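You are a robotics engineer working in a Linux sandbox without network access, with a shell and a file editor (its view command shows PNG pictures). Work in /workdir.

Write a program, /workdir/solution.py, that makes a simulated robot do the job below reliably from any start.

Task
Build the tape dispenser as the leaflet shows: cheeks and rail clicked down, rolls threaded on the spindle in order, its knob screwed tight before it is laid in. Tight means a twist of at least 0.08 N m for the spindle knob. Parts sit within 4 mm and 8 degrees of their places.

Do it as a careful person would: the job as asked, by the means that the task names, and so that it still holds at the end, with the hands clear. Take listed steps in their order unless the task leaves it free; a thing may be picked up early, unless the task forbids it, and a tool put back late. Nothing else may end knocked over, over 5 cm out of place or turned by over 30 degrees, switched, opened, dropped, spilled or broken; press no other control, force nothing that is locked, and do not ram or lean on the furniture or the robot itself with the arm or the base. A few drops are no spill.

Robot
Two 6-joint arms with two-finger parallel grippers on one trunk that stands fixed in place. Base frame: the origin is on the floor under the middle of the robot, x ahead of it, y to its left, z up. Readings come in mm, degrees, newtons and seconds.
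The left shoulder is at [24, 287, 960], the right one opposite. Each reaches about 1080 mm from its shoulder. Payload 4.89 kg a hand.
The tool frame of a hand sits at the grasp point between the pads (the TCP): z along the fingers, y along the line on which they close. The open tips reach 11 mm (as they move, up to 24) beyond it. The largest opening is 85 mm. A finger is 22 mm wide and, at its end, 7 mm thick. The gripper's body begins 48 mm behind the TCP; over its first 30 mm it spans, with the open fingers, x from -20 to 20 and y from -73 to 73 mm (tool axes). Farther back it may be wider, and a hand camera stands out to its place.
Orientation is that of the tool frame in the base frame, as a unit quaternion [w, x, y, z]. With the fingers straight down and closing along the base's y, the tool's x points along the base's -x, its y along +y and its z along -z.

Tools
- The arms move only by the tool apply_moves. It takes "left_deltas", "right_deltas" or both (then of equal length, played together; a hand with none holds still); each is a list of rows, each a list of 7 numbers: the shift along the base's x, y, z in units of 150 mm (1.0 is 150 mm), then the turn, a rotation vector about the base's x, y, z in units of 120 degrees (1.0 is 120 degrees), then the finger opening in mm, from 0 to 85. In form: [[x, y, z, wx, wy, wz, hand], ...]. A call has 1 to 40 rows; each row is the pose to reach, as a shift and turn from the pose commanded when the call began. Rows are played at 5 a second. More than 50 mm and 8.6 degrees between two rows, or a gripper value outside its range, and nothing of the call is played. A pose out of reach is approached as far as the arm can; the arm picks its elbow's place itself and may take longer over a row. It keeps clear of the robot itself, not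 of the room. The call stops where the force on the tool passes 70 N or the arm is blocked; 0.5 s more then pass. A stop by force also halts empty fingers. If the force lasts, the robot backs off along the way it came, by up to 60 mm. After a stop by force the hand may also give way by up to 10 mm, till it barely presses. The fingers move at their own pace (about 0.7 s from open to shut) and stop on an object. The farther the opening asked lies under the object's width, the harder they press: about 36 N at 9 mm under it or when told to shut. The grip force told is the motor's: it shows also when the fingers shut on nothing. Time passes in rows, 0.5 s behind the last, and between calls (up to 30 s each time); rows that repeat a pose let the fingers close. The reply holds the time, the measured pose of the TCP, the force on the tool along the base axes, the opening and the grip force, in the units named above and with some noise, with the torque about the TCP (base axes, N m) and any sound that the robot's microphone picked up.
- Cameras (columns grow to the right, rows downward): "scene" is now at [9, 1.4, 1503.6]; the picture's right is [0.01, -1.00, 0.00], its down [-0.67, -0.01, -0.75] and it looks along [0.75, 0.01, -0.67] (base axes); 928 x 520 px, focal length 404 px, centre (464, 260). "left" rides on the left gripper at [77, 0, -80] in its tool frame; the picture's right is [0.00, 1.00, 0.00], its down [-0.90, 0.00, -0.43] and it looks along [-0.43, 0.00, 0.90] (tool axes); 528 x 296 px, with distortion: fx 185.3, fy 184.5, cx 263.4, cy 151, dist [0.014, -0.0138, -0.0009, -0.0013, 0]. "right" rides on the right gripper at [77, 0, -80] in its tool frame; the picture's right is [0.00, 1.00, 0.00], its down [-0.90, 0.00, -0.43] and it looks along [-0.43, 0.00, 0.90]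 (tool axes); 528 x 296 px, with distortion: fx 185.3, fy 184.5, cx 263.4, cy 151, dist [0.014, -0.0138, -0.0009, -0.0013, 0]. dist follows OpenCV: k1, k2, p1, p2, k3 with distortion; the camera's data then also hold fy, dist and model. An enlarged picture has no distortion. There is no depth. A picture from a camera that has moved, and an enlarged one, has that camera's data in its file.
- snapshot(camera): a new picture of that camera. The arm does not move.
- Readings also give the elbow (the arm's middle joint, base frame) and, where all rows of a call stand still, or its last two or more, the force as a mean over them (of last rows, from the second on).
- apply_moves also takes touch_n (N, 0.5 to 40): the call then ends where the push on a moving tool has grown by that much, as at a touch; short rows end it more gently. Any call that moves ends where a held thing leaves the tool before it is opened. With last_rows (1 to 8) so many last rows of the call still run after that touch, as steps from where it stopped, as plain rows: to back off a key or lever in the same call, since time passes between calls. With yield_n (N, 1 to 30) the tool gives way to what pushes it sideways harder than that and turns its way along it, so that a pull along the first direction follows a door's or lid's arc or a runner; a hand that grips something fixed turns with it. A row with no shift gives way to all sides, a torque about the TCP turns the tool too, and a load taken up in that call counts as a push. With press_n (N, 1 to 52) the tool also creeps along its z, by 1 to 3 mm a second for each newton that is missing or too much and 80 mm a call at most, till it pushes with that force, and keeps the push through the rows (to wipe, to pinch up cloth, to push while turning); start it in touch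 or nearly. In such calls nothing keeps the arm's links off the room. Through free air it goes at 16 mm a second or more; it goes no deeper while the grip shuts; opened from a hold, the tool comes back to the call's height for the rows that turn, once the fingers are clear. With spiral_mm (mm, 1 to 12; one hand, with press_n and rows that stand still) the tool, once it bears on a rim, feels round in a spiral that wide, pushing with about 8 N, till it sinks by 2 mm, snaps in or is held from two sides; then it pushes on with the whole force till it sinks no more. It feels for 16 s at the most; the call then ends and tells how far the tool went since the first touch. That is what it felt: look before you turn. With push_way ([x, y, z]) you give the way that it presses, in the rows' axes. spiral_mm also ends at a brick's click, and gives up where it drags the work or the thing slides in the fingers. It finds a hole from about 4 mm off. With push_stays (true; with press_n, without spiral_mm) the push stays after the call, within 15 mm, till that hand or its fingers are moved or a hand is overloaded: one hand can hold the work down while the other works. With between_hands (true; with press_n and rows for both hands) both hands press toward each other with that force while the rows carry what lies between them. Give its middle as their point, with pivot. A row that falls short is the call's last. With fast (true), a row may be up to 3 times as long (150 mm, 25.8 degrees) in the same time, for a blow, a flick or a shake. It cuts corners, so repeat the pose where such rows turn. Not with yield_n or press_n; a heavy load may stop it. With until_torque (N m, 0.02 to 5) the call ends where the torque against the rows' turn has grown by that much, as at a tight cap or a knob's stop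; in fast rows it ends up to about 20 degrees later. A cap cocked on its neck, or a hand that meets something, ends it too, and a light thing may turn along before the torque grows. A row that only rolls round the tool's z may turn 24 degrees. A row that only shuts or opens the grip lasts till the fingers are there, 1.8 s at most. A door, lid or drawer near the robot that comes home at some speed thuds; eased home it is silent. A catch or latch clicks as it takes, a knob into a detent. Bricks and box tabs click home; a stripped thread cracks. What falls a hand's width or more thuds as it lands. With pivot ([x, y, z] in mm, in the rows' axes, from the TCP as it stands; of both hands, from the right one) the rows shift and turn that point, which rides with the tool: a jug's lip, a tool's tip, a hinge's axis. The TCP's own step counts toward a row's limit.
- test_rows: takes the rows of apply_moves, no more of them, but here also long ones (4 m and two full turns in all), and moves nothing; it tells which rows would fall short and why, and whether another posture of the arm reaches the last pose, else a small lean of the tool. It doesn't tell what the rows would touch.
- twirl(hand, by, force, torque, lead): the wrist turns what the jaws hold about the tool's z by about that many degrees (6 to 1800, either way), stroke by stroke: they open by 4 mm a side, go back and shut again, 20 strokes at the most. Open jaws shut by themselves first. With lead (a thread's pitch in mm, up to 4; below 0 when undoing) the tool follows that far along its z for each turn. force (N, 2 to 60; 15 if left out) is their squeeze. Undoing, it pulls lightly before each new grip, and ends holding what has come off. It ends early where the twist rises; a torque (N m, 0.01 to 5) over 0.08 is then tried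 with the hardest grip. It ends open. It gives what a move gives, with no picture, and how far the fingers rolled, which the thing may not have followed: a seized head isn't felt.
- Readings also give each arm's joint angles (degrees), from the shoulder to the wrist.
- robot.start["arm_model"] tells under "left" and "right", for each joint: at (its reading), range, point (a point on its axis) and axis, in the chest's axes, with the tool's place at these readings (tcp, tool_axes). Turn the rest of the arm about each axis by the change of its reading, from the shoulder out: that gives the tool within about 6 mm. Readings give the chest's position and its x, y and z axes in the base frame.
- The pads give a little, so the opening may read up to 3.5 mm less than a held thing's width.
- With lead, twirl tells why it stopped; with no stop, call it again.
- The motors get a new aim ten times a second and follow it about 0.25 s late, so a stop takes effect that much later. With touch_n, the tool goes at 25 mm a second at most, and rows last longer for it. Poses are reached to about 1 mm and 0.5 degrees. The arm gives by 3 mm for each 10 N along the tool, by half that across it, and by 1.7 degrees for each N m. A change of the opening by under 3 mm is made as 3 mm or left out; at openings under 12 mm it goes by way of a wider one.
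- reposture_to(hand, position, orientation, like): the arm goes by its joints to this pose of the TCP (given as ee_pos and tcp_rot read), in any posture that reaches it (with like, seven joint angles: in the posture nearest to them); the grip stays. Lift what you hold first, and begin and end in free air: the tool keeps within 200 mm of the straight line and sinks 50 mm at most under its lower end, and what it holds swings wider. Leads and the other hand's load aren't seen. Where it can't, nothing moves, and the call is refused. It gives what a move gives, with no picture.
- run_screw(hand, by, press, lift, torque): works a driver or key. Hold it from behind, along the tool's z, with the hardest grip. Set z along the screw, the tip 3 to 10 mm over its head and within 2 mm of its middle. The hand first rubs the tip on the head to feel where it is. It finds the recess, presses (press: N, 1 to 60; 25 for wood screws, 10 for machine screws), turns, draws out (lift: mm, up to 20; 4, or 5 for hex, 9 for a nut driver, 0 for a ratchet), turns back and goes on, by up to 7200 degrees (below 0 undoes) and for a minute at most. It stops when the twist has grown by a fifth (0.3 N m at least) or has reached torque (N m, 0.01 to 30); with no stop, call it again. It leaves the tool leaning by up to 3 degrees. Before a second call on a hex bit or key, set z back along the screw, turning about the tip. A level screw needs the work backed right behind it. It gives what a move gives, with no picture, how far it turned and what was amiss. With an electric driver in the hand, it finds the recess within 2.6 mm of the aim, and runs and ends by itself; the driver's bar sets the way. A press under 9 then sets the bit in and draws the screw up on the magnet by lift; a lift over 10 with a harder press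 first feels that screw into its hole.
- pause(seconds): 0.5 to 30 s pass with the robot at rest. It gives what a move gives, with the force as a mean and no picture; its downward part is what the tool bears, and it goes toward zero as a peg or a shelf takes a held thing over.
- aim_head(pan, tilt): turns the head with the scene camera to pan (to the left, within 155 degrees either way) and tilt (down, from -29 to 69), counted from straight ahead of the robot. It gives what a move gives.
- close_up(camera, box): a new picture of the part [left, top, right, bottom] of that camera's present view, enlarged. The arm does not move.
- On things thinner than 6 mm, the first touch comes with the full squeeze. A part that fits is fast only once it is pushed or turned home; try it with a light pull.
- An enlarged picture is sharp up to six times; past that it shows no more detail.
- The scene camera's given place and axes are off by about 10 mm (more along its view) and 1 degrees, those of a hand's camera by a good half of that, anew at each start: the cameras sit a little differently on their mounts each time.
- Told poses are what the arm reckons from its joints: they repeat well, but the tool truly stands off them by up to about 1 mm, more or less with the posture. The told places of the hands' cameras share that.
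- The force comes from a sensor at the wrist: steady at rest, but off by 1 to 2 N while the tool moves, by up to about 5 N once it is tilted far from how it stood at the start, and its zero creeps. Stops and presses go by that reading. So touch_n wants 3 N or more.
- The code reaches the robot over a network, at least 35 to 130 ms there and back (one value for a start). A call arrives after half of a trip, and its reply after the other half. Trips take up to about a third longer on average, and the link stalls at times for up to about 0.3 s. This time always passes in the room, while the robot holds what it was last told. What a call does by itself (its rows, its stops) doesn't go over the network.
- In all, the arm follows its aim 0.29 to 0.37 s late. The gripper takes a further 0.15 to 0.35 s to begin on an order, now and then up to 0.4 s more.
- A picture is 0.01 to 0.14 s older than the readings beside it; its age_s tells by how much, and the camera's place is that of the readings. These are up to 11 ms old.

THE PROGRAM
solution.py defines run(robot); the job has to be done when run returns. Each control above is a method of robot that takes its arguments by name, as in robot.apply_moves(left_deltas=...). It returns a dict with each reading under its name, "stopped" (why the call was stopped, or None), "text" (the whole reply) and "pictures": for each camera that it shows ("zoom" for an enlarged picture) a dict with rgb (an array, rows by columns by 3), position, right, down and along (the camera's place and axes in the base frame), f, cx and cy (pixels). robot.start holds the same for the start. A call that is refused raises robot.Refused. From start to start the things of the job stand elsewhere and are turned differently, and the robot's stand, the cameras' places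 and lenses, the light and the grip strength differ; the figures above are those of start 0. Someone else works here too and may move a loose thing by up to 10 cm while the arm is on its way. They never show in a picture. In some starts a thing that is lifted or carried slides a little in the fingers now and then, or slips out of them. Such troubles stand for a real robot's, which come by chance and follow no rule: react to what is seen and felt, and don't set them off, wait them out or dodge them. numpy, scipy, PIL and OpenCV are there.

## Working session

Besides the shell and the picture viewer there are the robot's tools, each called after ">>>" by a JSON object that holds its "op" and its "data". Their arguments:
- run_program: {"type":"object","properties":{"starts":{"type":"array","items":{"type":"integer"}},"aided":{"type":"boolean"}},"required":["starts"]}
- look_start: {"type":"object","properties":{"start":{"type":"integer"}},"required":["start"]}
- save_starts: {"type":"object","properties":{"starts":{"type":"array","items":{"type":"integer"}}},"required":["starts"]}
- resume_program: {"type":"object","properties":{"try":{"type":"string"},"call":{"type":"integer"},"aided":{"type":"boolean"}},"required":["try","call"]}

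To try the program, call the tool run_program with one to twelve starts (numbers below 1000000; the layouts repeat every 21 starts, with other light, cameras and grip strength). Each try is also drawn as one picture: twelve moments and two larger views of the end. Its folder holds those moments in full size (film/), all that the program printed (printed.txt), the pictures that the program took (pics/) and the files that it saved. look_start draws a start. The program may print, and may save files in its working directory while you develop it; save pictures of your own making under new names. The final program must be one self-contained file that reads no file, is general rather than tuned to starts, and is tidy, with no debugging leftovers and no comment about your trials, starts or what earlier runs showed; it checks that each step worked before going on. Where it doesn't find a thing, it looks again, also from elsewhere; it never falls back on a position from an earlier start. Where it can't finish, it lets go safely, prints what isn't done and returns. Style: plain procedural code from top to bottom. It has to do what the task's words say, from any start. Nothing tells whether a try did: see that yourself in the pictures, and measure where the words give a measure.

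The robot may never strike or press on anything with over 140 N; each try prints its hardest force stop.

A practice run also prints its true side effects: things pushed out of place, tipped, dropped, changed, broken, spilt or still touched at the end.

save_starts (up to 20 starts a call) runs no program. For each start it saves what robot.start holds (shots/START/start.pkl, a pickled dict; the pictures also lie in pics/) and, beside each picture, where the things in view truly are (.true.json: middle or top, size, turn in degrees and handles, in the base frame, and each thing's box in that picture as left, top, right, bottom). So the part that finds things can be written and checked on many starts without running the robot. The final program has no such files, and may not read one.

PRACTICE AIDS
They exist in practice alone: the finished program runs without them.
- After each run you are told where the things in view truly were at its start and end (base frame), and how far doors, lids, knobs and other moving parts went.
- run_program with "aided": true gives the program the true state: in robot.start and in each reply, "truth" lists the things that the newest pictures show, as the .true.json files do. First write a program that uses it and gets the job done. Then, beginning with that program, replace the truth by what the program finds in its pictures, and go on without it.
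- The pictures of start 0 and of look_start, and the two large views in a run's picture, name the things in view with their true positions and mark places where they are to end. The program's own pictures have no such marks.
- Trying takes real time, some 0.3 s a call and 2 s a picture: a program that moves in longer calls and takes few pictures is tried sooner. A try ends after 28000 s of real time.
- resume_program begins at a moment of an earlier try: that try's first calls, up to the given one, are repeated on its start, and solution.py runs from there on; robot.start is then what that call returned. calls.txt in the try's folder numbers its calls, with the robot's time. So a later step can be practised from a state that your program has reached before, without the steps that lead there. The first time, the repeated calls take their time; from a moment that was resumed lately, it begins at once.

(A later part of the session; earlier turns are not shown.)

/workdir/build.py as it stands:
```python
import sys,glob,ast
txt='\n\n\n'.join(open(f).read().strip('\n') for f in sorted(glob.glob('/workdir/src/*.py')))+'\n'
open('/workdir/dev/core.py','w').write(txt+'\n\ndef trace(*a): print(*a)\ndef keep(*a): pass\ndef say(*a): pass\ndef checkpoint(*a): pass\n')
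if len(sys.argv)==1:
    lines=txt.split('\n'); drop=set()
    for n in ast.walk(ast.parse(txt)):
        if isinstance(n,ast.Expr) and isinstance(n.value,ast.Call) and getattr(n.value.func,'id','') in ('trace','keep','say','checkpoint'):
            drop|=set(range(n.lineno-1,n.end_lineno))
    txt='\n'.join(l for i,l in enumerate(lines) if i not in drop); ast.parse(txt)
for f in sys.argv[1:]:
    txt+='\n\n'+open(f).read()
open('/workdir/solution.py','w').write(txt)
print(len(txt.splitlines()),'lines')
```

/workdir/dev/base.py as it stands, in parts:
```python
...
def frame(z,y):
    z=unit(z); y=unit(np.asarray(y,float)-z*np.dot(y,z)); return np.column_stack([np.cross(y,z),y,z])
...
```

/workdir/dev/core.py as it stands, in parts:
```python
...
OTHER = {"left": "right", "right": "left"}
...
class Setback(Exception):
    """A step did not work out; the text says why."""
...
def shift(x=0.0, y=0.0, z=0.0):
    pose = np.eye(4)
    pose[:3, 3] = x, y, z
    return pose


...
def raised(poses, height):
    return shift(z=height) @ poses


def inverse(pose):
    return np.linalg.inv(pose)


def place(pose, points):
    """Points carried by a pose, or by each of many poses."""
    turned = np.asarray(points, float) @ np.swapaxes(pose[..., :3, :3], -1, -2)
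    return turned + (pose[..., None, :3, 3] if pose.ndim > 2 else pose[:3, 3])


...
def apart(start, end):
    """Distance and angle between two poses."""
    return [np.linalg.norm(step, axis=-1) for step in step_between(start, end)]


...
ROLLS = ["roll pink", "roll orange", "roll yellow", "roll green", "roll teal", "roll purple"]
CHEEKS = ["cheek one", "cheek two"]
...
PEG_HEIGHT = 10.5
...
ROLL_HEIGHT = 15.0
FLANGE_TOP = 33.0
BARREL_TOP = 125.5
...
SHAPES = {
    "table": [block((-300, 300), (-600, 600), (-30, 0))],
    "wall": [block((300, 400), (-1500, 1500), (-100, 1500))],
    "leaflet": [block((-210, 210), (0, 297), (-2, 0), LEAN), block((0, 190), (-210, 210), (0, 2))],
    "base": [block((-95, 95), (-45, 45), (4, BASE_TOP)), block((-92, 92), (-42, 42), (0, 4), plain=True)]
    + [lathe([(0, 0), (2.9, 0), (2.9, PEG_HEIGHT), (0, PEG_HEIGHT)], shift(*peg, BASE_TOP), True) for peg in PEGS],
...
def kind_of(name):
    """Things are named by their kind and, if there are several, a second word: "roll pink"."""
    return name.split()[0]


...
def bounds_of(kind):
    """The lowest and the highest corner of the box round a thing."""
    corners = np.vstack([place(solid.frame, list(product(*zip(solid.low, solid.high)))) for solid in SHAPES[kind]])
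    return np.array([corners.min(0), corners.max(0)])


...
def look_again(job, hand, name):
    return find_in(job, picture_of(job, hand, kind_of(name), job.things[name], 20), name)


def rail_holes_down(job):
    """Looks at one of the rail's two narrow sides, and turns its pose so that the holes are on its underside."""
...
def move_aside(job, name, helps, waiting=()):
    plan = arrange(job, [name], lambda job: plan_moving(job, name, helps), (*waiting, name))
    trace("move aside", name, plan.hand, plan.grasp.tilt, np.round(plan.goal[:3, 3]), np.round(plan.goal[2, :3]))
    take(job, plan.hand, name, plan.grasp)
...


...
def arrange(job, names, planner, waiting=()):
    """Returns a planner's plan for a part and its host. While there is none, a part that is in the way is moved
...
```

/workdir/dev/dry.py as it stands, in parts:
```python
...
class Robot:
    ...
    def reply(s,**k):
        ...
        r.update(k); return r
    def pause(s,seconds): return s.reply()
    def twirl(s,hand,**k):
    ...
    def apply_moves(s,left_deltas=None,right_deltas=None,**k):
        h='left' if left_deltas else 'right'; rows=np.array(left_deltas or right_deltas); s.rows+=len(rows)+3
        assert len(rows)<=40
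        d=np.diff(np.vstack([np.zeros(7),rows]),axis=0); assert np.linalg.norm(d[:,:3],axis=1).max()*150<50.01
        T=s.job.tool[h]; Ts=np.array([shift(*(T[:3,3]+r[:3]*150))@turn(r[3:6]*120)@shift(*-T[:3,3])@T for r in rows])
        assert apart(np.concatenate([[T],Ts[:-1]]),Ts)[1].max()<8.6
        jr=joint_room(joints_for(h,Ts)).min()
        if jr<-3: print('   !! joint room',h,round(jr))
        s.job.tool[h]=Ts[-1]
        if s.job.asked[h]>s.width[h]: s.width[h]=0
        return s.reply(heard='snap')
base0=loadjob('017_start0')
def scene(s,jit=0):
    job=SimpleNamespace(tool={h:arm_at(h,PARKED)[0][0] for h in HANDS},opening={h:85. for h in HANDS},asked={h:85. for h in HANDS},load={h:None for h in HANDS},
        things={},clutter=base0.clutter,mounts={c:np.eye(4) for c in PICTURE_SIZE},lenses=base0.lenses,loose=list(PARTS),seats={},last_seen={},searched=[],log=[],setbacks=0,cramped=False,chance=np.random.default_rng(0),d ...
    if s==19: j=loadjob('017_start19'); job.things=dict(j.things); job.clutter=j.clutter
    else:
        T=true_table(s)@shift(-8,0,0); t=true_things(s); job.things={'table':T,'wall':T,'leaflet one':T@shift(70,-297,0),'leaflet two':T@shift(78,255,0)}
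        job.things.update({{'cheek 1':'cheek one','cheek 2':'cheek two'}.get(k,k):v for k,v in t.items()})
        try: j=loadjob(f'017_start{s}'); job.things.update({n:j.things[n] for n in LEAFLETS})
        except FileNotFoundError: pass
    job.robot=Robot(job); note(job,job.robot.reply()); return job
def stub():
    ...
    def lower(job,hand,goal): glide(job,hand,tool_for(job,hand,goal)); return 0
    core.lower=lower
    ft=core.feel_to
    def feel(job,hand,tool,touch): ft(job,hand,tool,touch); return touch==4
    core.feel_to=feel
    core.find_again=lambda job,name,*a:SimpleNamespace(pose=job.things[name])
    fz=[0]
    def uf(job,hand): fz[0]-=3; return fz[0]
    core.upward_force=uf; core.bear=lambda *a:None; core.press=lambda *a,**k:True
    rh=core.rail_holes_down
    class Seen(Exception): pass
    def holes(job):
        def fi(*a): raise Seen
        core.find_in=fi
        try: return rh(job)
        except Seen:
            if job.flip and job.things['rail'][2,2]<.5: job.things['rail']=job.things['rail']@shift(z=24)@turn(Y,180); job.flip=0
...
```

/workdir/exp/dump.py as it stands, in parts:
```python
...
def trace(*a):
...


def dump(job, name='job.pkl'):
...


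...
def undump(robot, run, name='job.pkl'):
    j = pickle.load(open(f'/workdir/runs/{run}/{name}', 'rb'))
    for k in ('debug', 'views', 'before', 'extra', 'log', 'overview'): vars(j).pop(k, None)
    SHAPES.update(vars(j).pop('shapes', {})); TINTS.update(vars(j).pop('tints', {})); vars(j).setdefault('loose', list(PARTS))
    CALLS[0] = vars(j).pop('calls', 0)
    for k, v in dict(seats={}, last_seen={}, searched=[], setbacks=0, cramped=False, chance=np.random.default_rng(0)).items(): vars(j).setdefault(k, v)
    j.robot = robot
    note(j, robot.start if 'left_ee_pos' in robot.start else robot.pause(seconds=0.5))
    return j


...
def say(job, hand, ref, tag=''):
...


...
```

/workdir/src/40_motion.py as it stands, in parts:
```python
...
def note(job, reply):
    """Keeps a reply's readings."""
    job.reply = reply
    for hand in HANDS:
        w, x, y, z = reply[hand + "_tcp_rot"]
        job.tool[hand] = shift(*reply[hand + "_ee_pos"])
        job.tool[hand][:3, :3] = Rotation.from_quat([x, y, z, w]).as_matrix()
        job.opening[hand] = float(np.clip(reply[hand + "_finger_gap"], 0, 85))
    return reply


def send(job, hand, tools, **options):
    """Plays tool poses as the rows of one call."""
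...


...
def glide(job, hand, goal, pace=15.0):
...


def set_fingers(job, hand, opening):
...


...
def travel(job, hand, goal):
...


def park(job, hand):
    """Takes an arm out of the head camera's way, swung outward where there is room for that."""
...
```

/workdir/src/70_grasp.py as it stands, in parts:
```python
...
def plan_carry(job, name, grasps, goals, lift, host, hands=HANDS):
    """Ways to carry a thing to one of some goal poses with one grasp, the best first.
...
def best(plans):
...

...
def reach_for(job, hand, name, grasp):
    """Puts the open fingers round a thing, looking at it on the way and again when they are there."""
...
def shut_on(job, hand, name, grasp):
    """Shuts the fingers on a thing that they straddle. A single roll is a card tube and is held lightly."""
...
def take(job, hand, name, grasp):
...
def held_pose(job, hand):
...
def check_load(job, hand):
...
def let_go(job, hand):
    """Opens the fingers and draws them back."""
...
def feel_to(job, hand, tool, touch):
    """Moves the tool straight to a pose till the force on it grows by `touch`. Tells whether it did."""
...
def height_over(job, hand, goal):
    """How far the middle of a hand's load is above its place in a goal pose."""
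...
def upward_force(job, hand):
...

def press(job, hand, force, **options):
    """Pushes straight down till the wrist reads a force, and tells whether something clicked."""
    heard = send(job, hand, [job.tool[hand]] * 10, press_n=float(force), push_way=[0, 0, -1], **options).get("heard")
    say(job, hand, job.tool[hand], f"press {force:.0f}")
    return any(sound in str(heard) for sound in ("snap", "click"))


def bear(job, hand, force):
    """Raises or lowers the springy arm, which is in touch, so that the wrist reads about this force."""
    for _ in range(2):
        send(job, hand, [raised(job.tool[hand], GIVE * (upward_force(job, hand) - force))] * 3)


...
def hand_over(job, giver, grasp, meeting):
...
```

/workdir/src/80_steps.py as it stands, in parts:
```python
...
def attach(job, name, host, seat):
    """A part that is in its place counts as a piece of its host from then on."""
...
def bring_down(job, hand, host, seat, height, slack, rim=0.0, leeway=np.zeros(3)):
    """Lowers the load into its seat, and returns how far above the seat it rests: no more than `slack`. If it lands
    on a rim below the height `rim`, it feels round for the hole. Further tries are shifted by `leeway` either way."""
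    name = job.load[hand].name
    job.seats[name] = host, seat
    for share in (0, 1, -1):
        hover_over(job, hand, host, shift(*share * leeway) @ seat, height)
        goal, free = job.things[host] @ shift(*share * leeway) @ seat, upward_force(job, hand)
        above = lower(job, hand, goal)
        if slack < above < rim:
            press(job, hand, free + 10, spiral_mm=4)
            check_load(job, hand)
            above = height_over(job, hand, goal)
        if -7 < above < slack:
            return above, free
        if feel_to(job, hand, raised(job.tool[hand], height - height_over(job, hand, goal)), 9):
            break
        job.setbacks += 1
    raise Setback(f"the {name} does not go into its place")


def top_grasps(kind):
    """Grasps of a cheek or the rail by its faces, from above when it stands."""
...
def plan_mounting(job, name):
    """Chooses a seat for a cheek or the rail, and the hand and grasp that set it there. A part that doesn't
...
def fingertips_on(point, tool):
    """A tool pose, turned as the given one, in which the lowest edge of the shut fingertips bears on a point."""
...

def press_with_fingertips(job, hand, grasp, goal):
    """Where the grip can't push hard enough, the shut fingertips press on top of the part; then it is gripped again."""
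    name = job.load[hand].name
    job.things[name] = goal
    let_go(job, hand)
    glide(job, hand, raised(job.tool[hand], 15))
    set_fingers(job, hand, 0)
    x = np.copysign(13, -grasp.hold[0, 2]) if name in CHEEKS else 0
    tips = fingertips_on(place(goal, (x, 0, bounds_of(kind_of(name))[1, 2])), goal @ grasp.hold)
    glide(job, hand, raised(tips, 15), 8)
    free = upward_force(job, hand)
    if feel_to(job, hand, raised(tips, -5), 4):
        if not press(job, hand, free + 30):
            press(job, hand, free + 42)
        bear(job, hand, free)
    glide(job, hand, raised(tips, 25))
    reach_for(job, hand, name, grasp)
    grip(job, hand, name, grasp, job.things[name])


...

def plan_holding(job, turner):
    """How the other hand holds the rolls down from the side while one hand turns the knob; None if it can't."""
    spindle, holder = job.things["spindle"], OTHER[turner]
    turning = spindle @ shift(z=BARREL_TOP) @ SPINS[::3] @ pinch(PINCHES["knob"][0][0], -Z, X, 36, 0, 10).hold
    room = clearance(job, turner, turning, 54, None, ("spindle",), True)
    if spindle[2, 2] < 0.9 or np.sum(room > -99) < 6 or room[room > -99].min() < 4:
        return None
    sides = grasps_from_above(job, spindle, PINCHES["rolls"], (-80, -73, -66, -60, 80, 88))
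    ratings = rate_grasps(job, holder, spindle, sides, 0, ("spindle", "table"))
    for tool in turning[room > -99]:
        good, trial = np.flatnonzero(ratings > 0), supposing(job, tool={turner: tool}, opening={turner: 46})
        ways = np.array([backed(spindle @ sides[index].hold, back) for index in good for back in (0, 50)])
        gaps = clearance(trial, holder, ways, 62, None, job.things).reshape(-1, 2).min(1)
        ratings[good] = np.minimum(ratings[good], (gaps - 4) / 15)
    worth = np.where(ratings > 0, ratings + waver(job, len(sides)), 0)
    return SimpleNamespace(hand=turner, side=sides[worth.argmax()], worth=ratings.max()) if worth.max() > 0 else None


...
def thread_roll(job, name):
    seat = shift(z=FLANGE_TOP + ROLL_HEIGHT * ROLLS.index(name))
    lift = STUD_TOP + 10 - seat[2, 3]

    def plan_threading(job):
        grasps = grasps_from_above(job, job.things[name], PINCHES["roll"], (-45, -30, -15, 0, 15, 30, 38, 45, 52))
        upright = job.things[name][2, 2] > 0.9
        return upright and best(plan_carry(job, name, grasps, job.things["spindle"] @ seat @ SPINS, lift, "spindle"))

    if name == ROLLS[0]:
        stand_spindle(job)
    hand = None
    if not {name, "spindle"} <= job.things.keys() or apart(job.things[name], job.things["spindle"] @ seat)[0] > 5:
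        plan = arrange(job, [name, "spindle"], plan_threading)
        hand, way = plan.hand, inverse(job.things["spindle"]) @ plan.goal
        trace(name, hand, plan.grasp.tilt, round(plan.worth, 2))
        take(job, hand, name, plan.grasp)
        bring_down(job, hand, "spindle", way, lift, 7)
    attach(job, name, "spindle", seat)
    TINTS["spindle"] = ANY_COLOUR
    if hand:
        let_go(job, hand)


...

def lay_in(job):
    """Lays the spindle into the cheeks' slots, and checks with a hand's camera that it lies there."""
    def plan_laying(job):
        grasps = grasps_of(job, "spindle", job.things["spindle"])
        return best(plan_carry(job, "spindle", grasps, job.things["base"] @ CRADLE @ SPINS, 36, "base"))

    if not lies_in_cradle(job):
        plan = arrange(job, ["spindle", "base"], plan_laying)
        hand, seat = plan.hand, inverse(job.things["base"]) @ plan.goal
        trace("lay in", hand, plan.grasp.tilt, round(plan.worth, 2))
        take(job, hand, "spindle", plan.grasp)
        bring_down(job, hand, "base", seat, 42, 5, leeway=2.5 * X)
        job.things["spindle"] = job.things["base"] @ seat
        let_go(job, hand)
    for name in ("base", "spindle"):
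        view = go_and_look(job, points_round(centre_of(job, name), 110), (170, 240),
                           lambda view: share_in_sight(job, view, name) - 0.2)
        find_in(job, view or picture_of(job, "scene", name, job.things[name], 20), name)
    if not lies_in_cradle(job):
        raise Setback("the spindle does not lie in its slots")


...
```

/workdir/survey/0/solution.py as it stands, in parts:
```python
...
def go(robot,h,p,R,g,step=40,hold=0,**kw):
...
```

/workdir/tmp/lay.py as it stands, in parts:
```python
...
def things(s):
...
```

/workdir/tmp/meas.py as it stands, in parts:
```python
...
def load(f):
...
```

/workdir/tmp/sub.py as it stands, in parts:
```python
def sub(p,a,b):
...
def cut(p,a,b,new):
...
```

View /workdir/tmp/m.png

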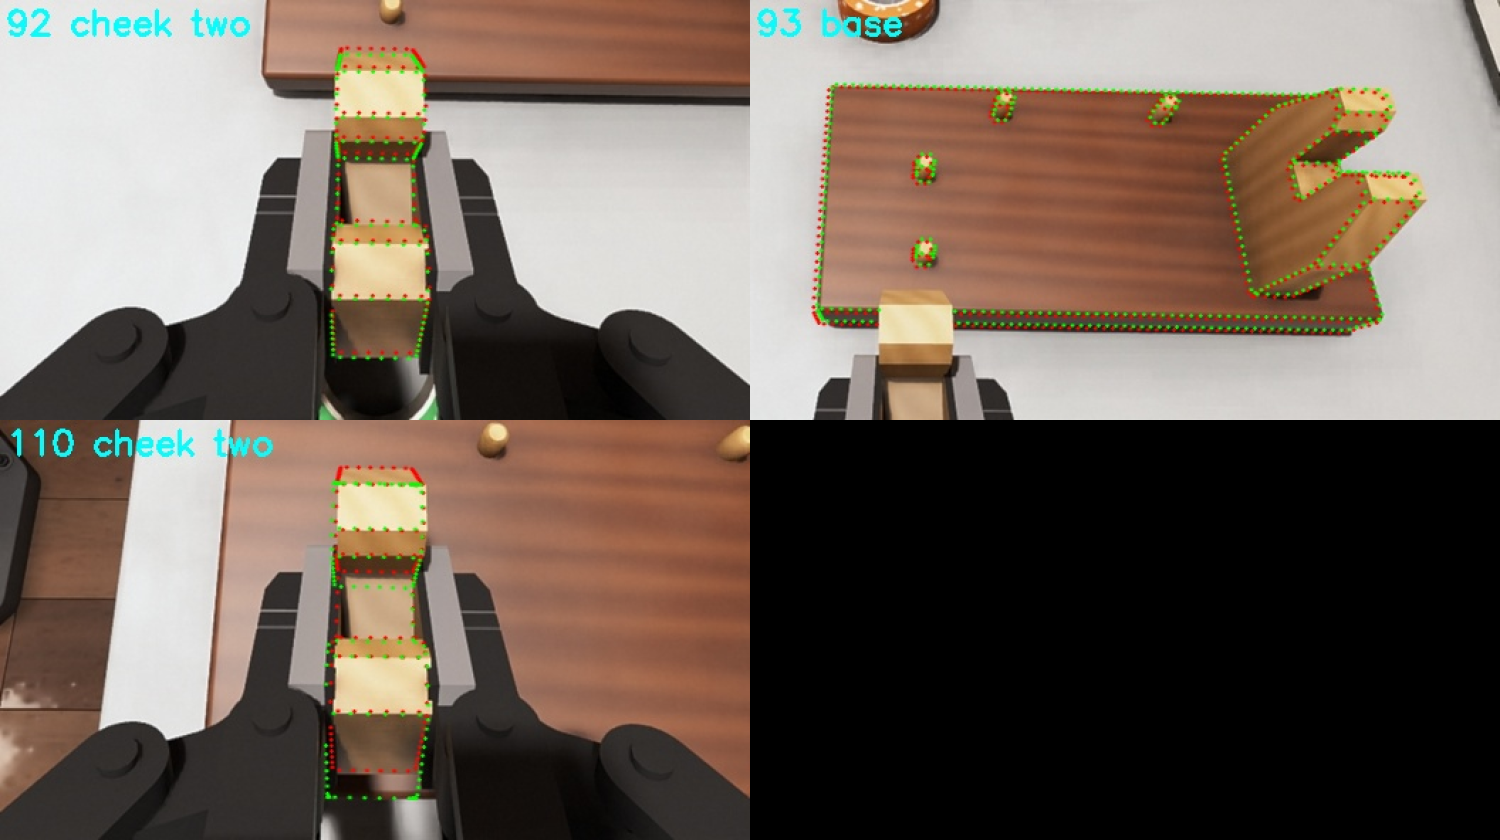

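View /workdir/tmp/m2.png

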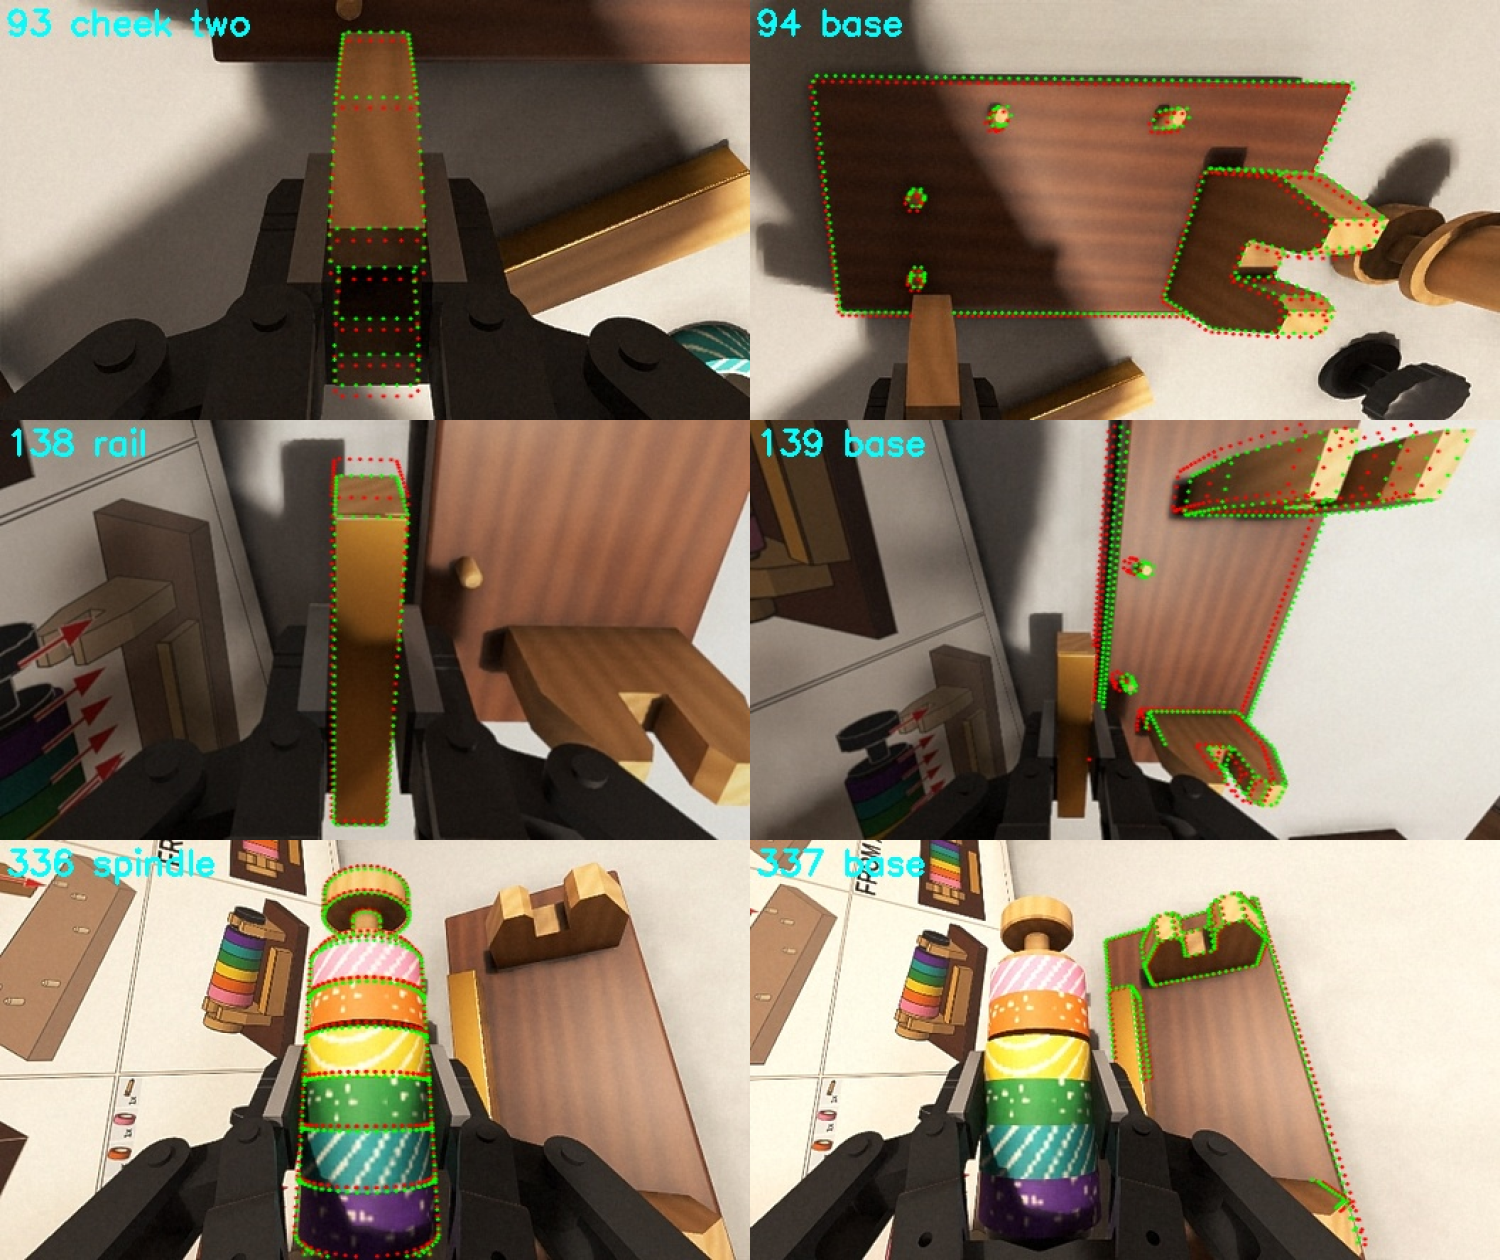

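```bash
cd /workdir && cat > tmp/ed.py <<'EOF'
import sys,re; sys.path.insert(0,'/workdir/tmp')
from sub import *
sub('src/40_motion.py','''    """Keeps a reply's readings."""
    job.reply = reply
''','''    """Keeps a reply's readings, and counts the clicks that are heard."""
    job.reply = reply
    job.clicks += any(sound in str(reply.get("heard")) for sound in ("snap", "click"))
''')
cut('src/70_grasp.py','def press(job','def bear(','''def press(job, hand, force, **options):
    """Pushes straight down till the wrist reads a force."""
    send(job, hand, [job.tool[hand]] * 10, press_n=float(force), push_way=[0, 0, -1], **options)
    say(job, hand, job.tool[hand], f"press {force:.0f}")


''')
sub('src/90_run.py','setbacks=0, cramped=False,','setbacks=0, cramped=False, clicks=0,')
sub('exp/dump.py','setbacks=0, cramped=False,','setbacks=0, cramped=False, clicks=0,')
sub('dev/dry.py','setbacks=0,cramped=False,','setbacks=0,cramped=False,clicks=0,')
sub('src/80_steps.py','''        if slack < above < rim:
            press(job, hand, free + 10, spiral_mm=4)
            check_load(job, hand)
            above = height_over(job, hand, goal)
''','''        for options in ({}, {"spiral_mm": 4}):
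            if slack < above < rim:
                press(job, hand, free + 10, **options)
                check_load(job, hand)
                above = height_over(job, hand, goal)
                trace("pressed to", round(above, 1))
''')
cut('src/80_steps.py','def press_with_fingertips','def plan_holding','''def press_with_fingertips(job, hand, name, grasp):
    """Where the grip can't push hard enough, the shut fingertips press on top of a part that sits on its pegs."""
    x, clicks = np.copysign(13, -grasp.hold[0, 2]) if name in CHEEKS else 0, job.clicks
    pose = job.things[name]
    tips = fingertips_on(place(pose, (x, 0, bounds_of(kind_of(name))[1, 2])), pose @ grasp.hold)
    travel(job, hand, raised(tips, 35))
    set_fingers(job, hand, 0)
    glide(job, hand, raised(tips, 15), 8)
    free = upward_force(job, hand)
    if feel_to(job, hand, raised(tips, -5), 4):
        for force in (30, 42):
            if job.clicks == clicks:
                press(job, hand, free + force)
    glide(job, hand, raised(tips, 35))


def resists_pull(job, hand, name, grasp):
    """Tries a part that sits on its pegs with a light pull: if it is fast, the base's weight comes on the hand."""
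    reach_for(job, hand, name, grasp)
    free = upward_force(job, hand)
    shut_on(job, hand, name, grasp)
    start = job.tool[hand]
    send(job, hand, [raised(start, 4)] * 3)
    pull = free - upward_force(job, hand)
    trace("pull", round(pull, 1))
    send(job, hand, [start] * 3)
    let_go(job, hand)
    return pull > 2.5


def on_its_seat(job, name):
    """Whether a part that is still loose rests where it was to go."""
    host, seat = job.seats.get(name, (None, None))
    return {name, host} <= job.things.keys() and apart(job.things[name], job.things[host] @ seat)[0] < 7


def set_on_pegs(job, name):
    """Brings a cheek or the rail onto its pegs and pushes it down as hard as the grip allows."""
    if name == "rail":
        arrange(job, [name], lambda job: True)
        if not rail_holes_down(job):
            move_aside(job, name, lambda job: True)
            raise Setback("the rail's holes could not be seen")
    plan = arrange(job, [name, "base"], lambda job: plan_mounting(job, name))
    hand, seat = plan.hand, inverse(job.things["base"]) @ plan.goal
    trace(name, hand, plan.grasp.tilt, round(plan.worth, 2))
    if hasattr(plan, "meeting"):
        take(job, OTHER[hand], name, plan.first)
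        hand_over(job, OTHER[hand], plan.grasp, plan.meeting)
    else:
        take(job, hand, name, plan.grasp)
    job.clicks = 0
    free = bring_down(job, hand, "base", seat, 24, 7, PEG_HEIGHT + 4)
    job.things[name], job.load[hand] = job.things["base"] @ seat, None
    for force in (14, 19, 23):
        if not job.clicks:
            press(job, hand, free + force)
    bear(job, hand, free)
    let_go(job, hand)
    look_again(job, hand, "base")
    job.things[name] = job.things["base"] @ seat


def mount(job, name):
    """Clicks a cheek or the rail down on its pegs. Where no click is heard, it is tried with a light pull."""
    if not on_its_seat(job, name):
        set_on_pegs(job, name)
    if not job.clicks:
        plan = arrange(job, [name], lambda job: best(plan_carry(job, name, top_grasps(kind_of(name)),
                                                                job.things[name][None], 30, "base")), [name])
        park(job, OTHER[plan.hand])
        press_with_fingertips(job, plan.hand, name, plan.grasp)
        if not job.clicks and not resists_pull(job, plan.hand, name, plan.grasp):
            raise Setback(f"the {name} is not fast")
    attach(job, name, *job.seats[name])


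''')
sub('src/80_steps.py','''"""Lowers the load into its seat, and returns how far above the seat it rests: no more than `slack`. If it lands
    on a rim below the height `rim`, it feels round for the hole. Further tries are shifted by `leeway` either way."""''',
'''"""Lowers the load into its seat, to within `slack`, and returns what the wrist read before it touched. If it lands
    lower than `rim`, it is pushed and feels round for the hole. Further tries are shifted by `leeway` either way."""''')
sub('src/80_steps.py','return above, free','return free')
sub('src/80_steps.py','''    if not {name, "spindle"} <= job.things.keys() or apart(job.things[name], job.things["spindle"] @ seat)[0] > 5:''','''    if not on_its_seat(job, name):''')
sub('src/80_steps.py','''        take(job, hand, "spindle", plan.grasp)
''','''        take(job, hand, "spindle", plan.grasp)
        if held_pose(job, hand)[2, 2] > 0.9:
            hang_by_rolls(job, hand)
''')
sub('src/80_steps.py','def lay_in(job):','''def hang_by_rolls(job, hand):
    """Lifted by its middle rolls, the spindle sinks in them till its knob rests on the last one."""
    play = BARREL_TOP - FLANGE_TOP - len(ROLLS) * ROLL_HEIGHT
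    job.load[hand].grip = raised(job.load[hand].grip @ shift(z=-play), 0)
    for solid in SHAPES["spindle"]:
        if solid.frame[2, 3] in FLANGE_TOP + ROLL_HEIGHT * np.arange(2, len(ROLLS)):
            solid.frame = raised(solid.frame, play)


def lay_in(job):''')
sub('src/80_steps.py','raised(job.load[hand].grip @ shift(z=-play), 0)','job.load[hand].grip @ shift(z=-play)')
sub('dev/dry.py','core.press=lambda *a,**k:True','core.press=lambda job,*a,**k:setattr(job,"clicks",1)')
sub('dev/dry.py',"return s.reply(heard='snap')","return s.reply()")
EOF
python tmp/ed.py && python build.py exp/dump.py && OMP_NUM_THREADS=1 python dev/dry.py 1; grep -n "def thread_roll" -A24 src/80_steps.py
```

```text
2171 lines
1
    OK 19 s cpu 415 s | 
265:def thread_roll(job, name):
266-    seat = shift(z=FLANGE_TOP + ROLL_HEIGHT * ROLLS.index(name))
267-    lift = STUD_TOP + 10 - seat[2, 3]
268-
269-    def plan_threading(job):
270-        grasps = grasps_from_above(job, job.things[name], PINCHES["roll"], (-45, -30, -15, 0, 15, 30, 38, 45, 52))
271-        upright = job.things[name][2, 2] > 0.9
272-        return upright and best(plan_carry(job, name, grasps, job.things["spindle"] @ seat @ SPINS, lift, "spindle"))
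273-
274-    if name == ROLLS[0]:
275-        stand_spindle(job)
276-    hand = None
277-    if not on_its_seat(job, name):
278-        plan = arrange(job, [name, "spindle"], plan_threading)
279-        hand, way = plan.hand, inverse(job.things["spindle"]) @ plan.goal
280-        trace(name, hand, plan.grasp.tilt, round(plan.worth, 2))
281-        take(job, hand, name, plan.grasp)
282-        bring_down(job, hand, "spindle", way, lift, 7)
283-    attach(job, name, "spindle", seat)
284-    TINTS["spindle"] = ANY_COLOUR
285-    if hand:
286-        let_go(job, hand)
287-
288-
289-def plan_screwing(job):
```

```bash
cd /workdir && python build.py exp/dump.py && python -c "import ast;ast.parse(open('solution.py').read())" && grep -n "def mount" -A14 src/80_steps.py
```

```text
2171 lines
224:def mount(job, name):
225-    """Clicks a cheek or the rail down on its pegs. Where no click is heard, it is tried with a light pull."""
226-    if not on_its_seat(job, name):
227-        set_on_pegs(job, name)
228-    if not job.clicks:
229-        plan = arrange(job, [name], lambda job: best(plan_carry(job, name, top_grasps(kind_of(name)),
230-                                                                job.things[name][None], 30, "base")), [name])
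231-        park(job, OTHER[plan.hand])
232-        press_with_fingertips(job, plan.hand, name, plan.grasp)
233-        if not job.clicks and not resists_pull(job, plan.hand, name, plan.grasp):
234-            raise Setback(f"the {name} is not fast")
235-    attach(job, name, *job.seats[name])
236-
237-
238-def plan_holding(job, turner):
```

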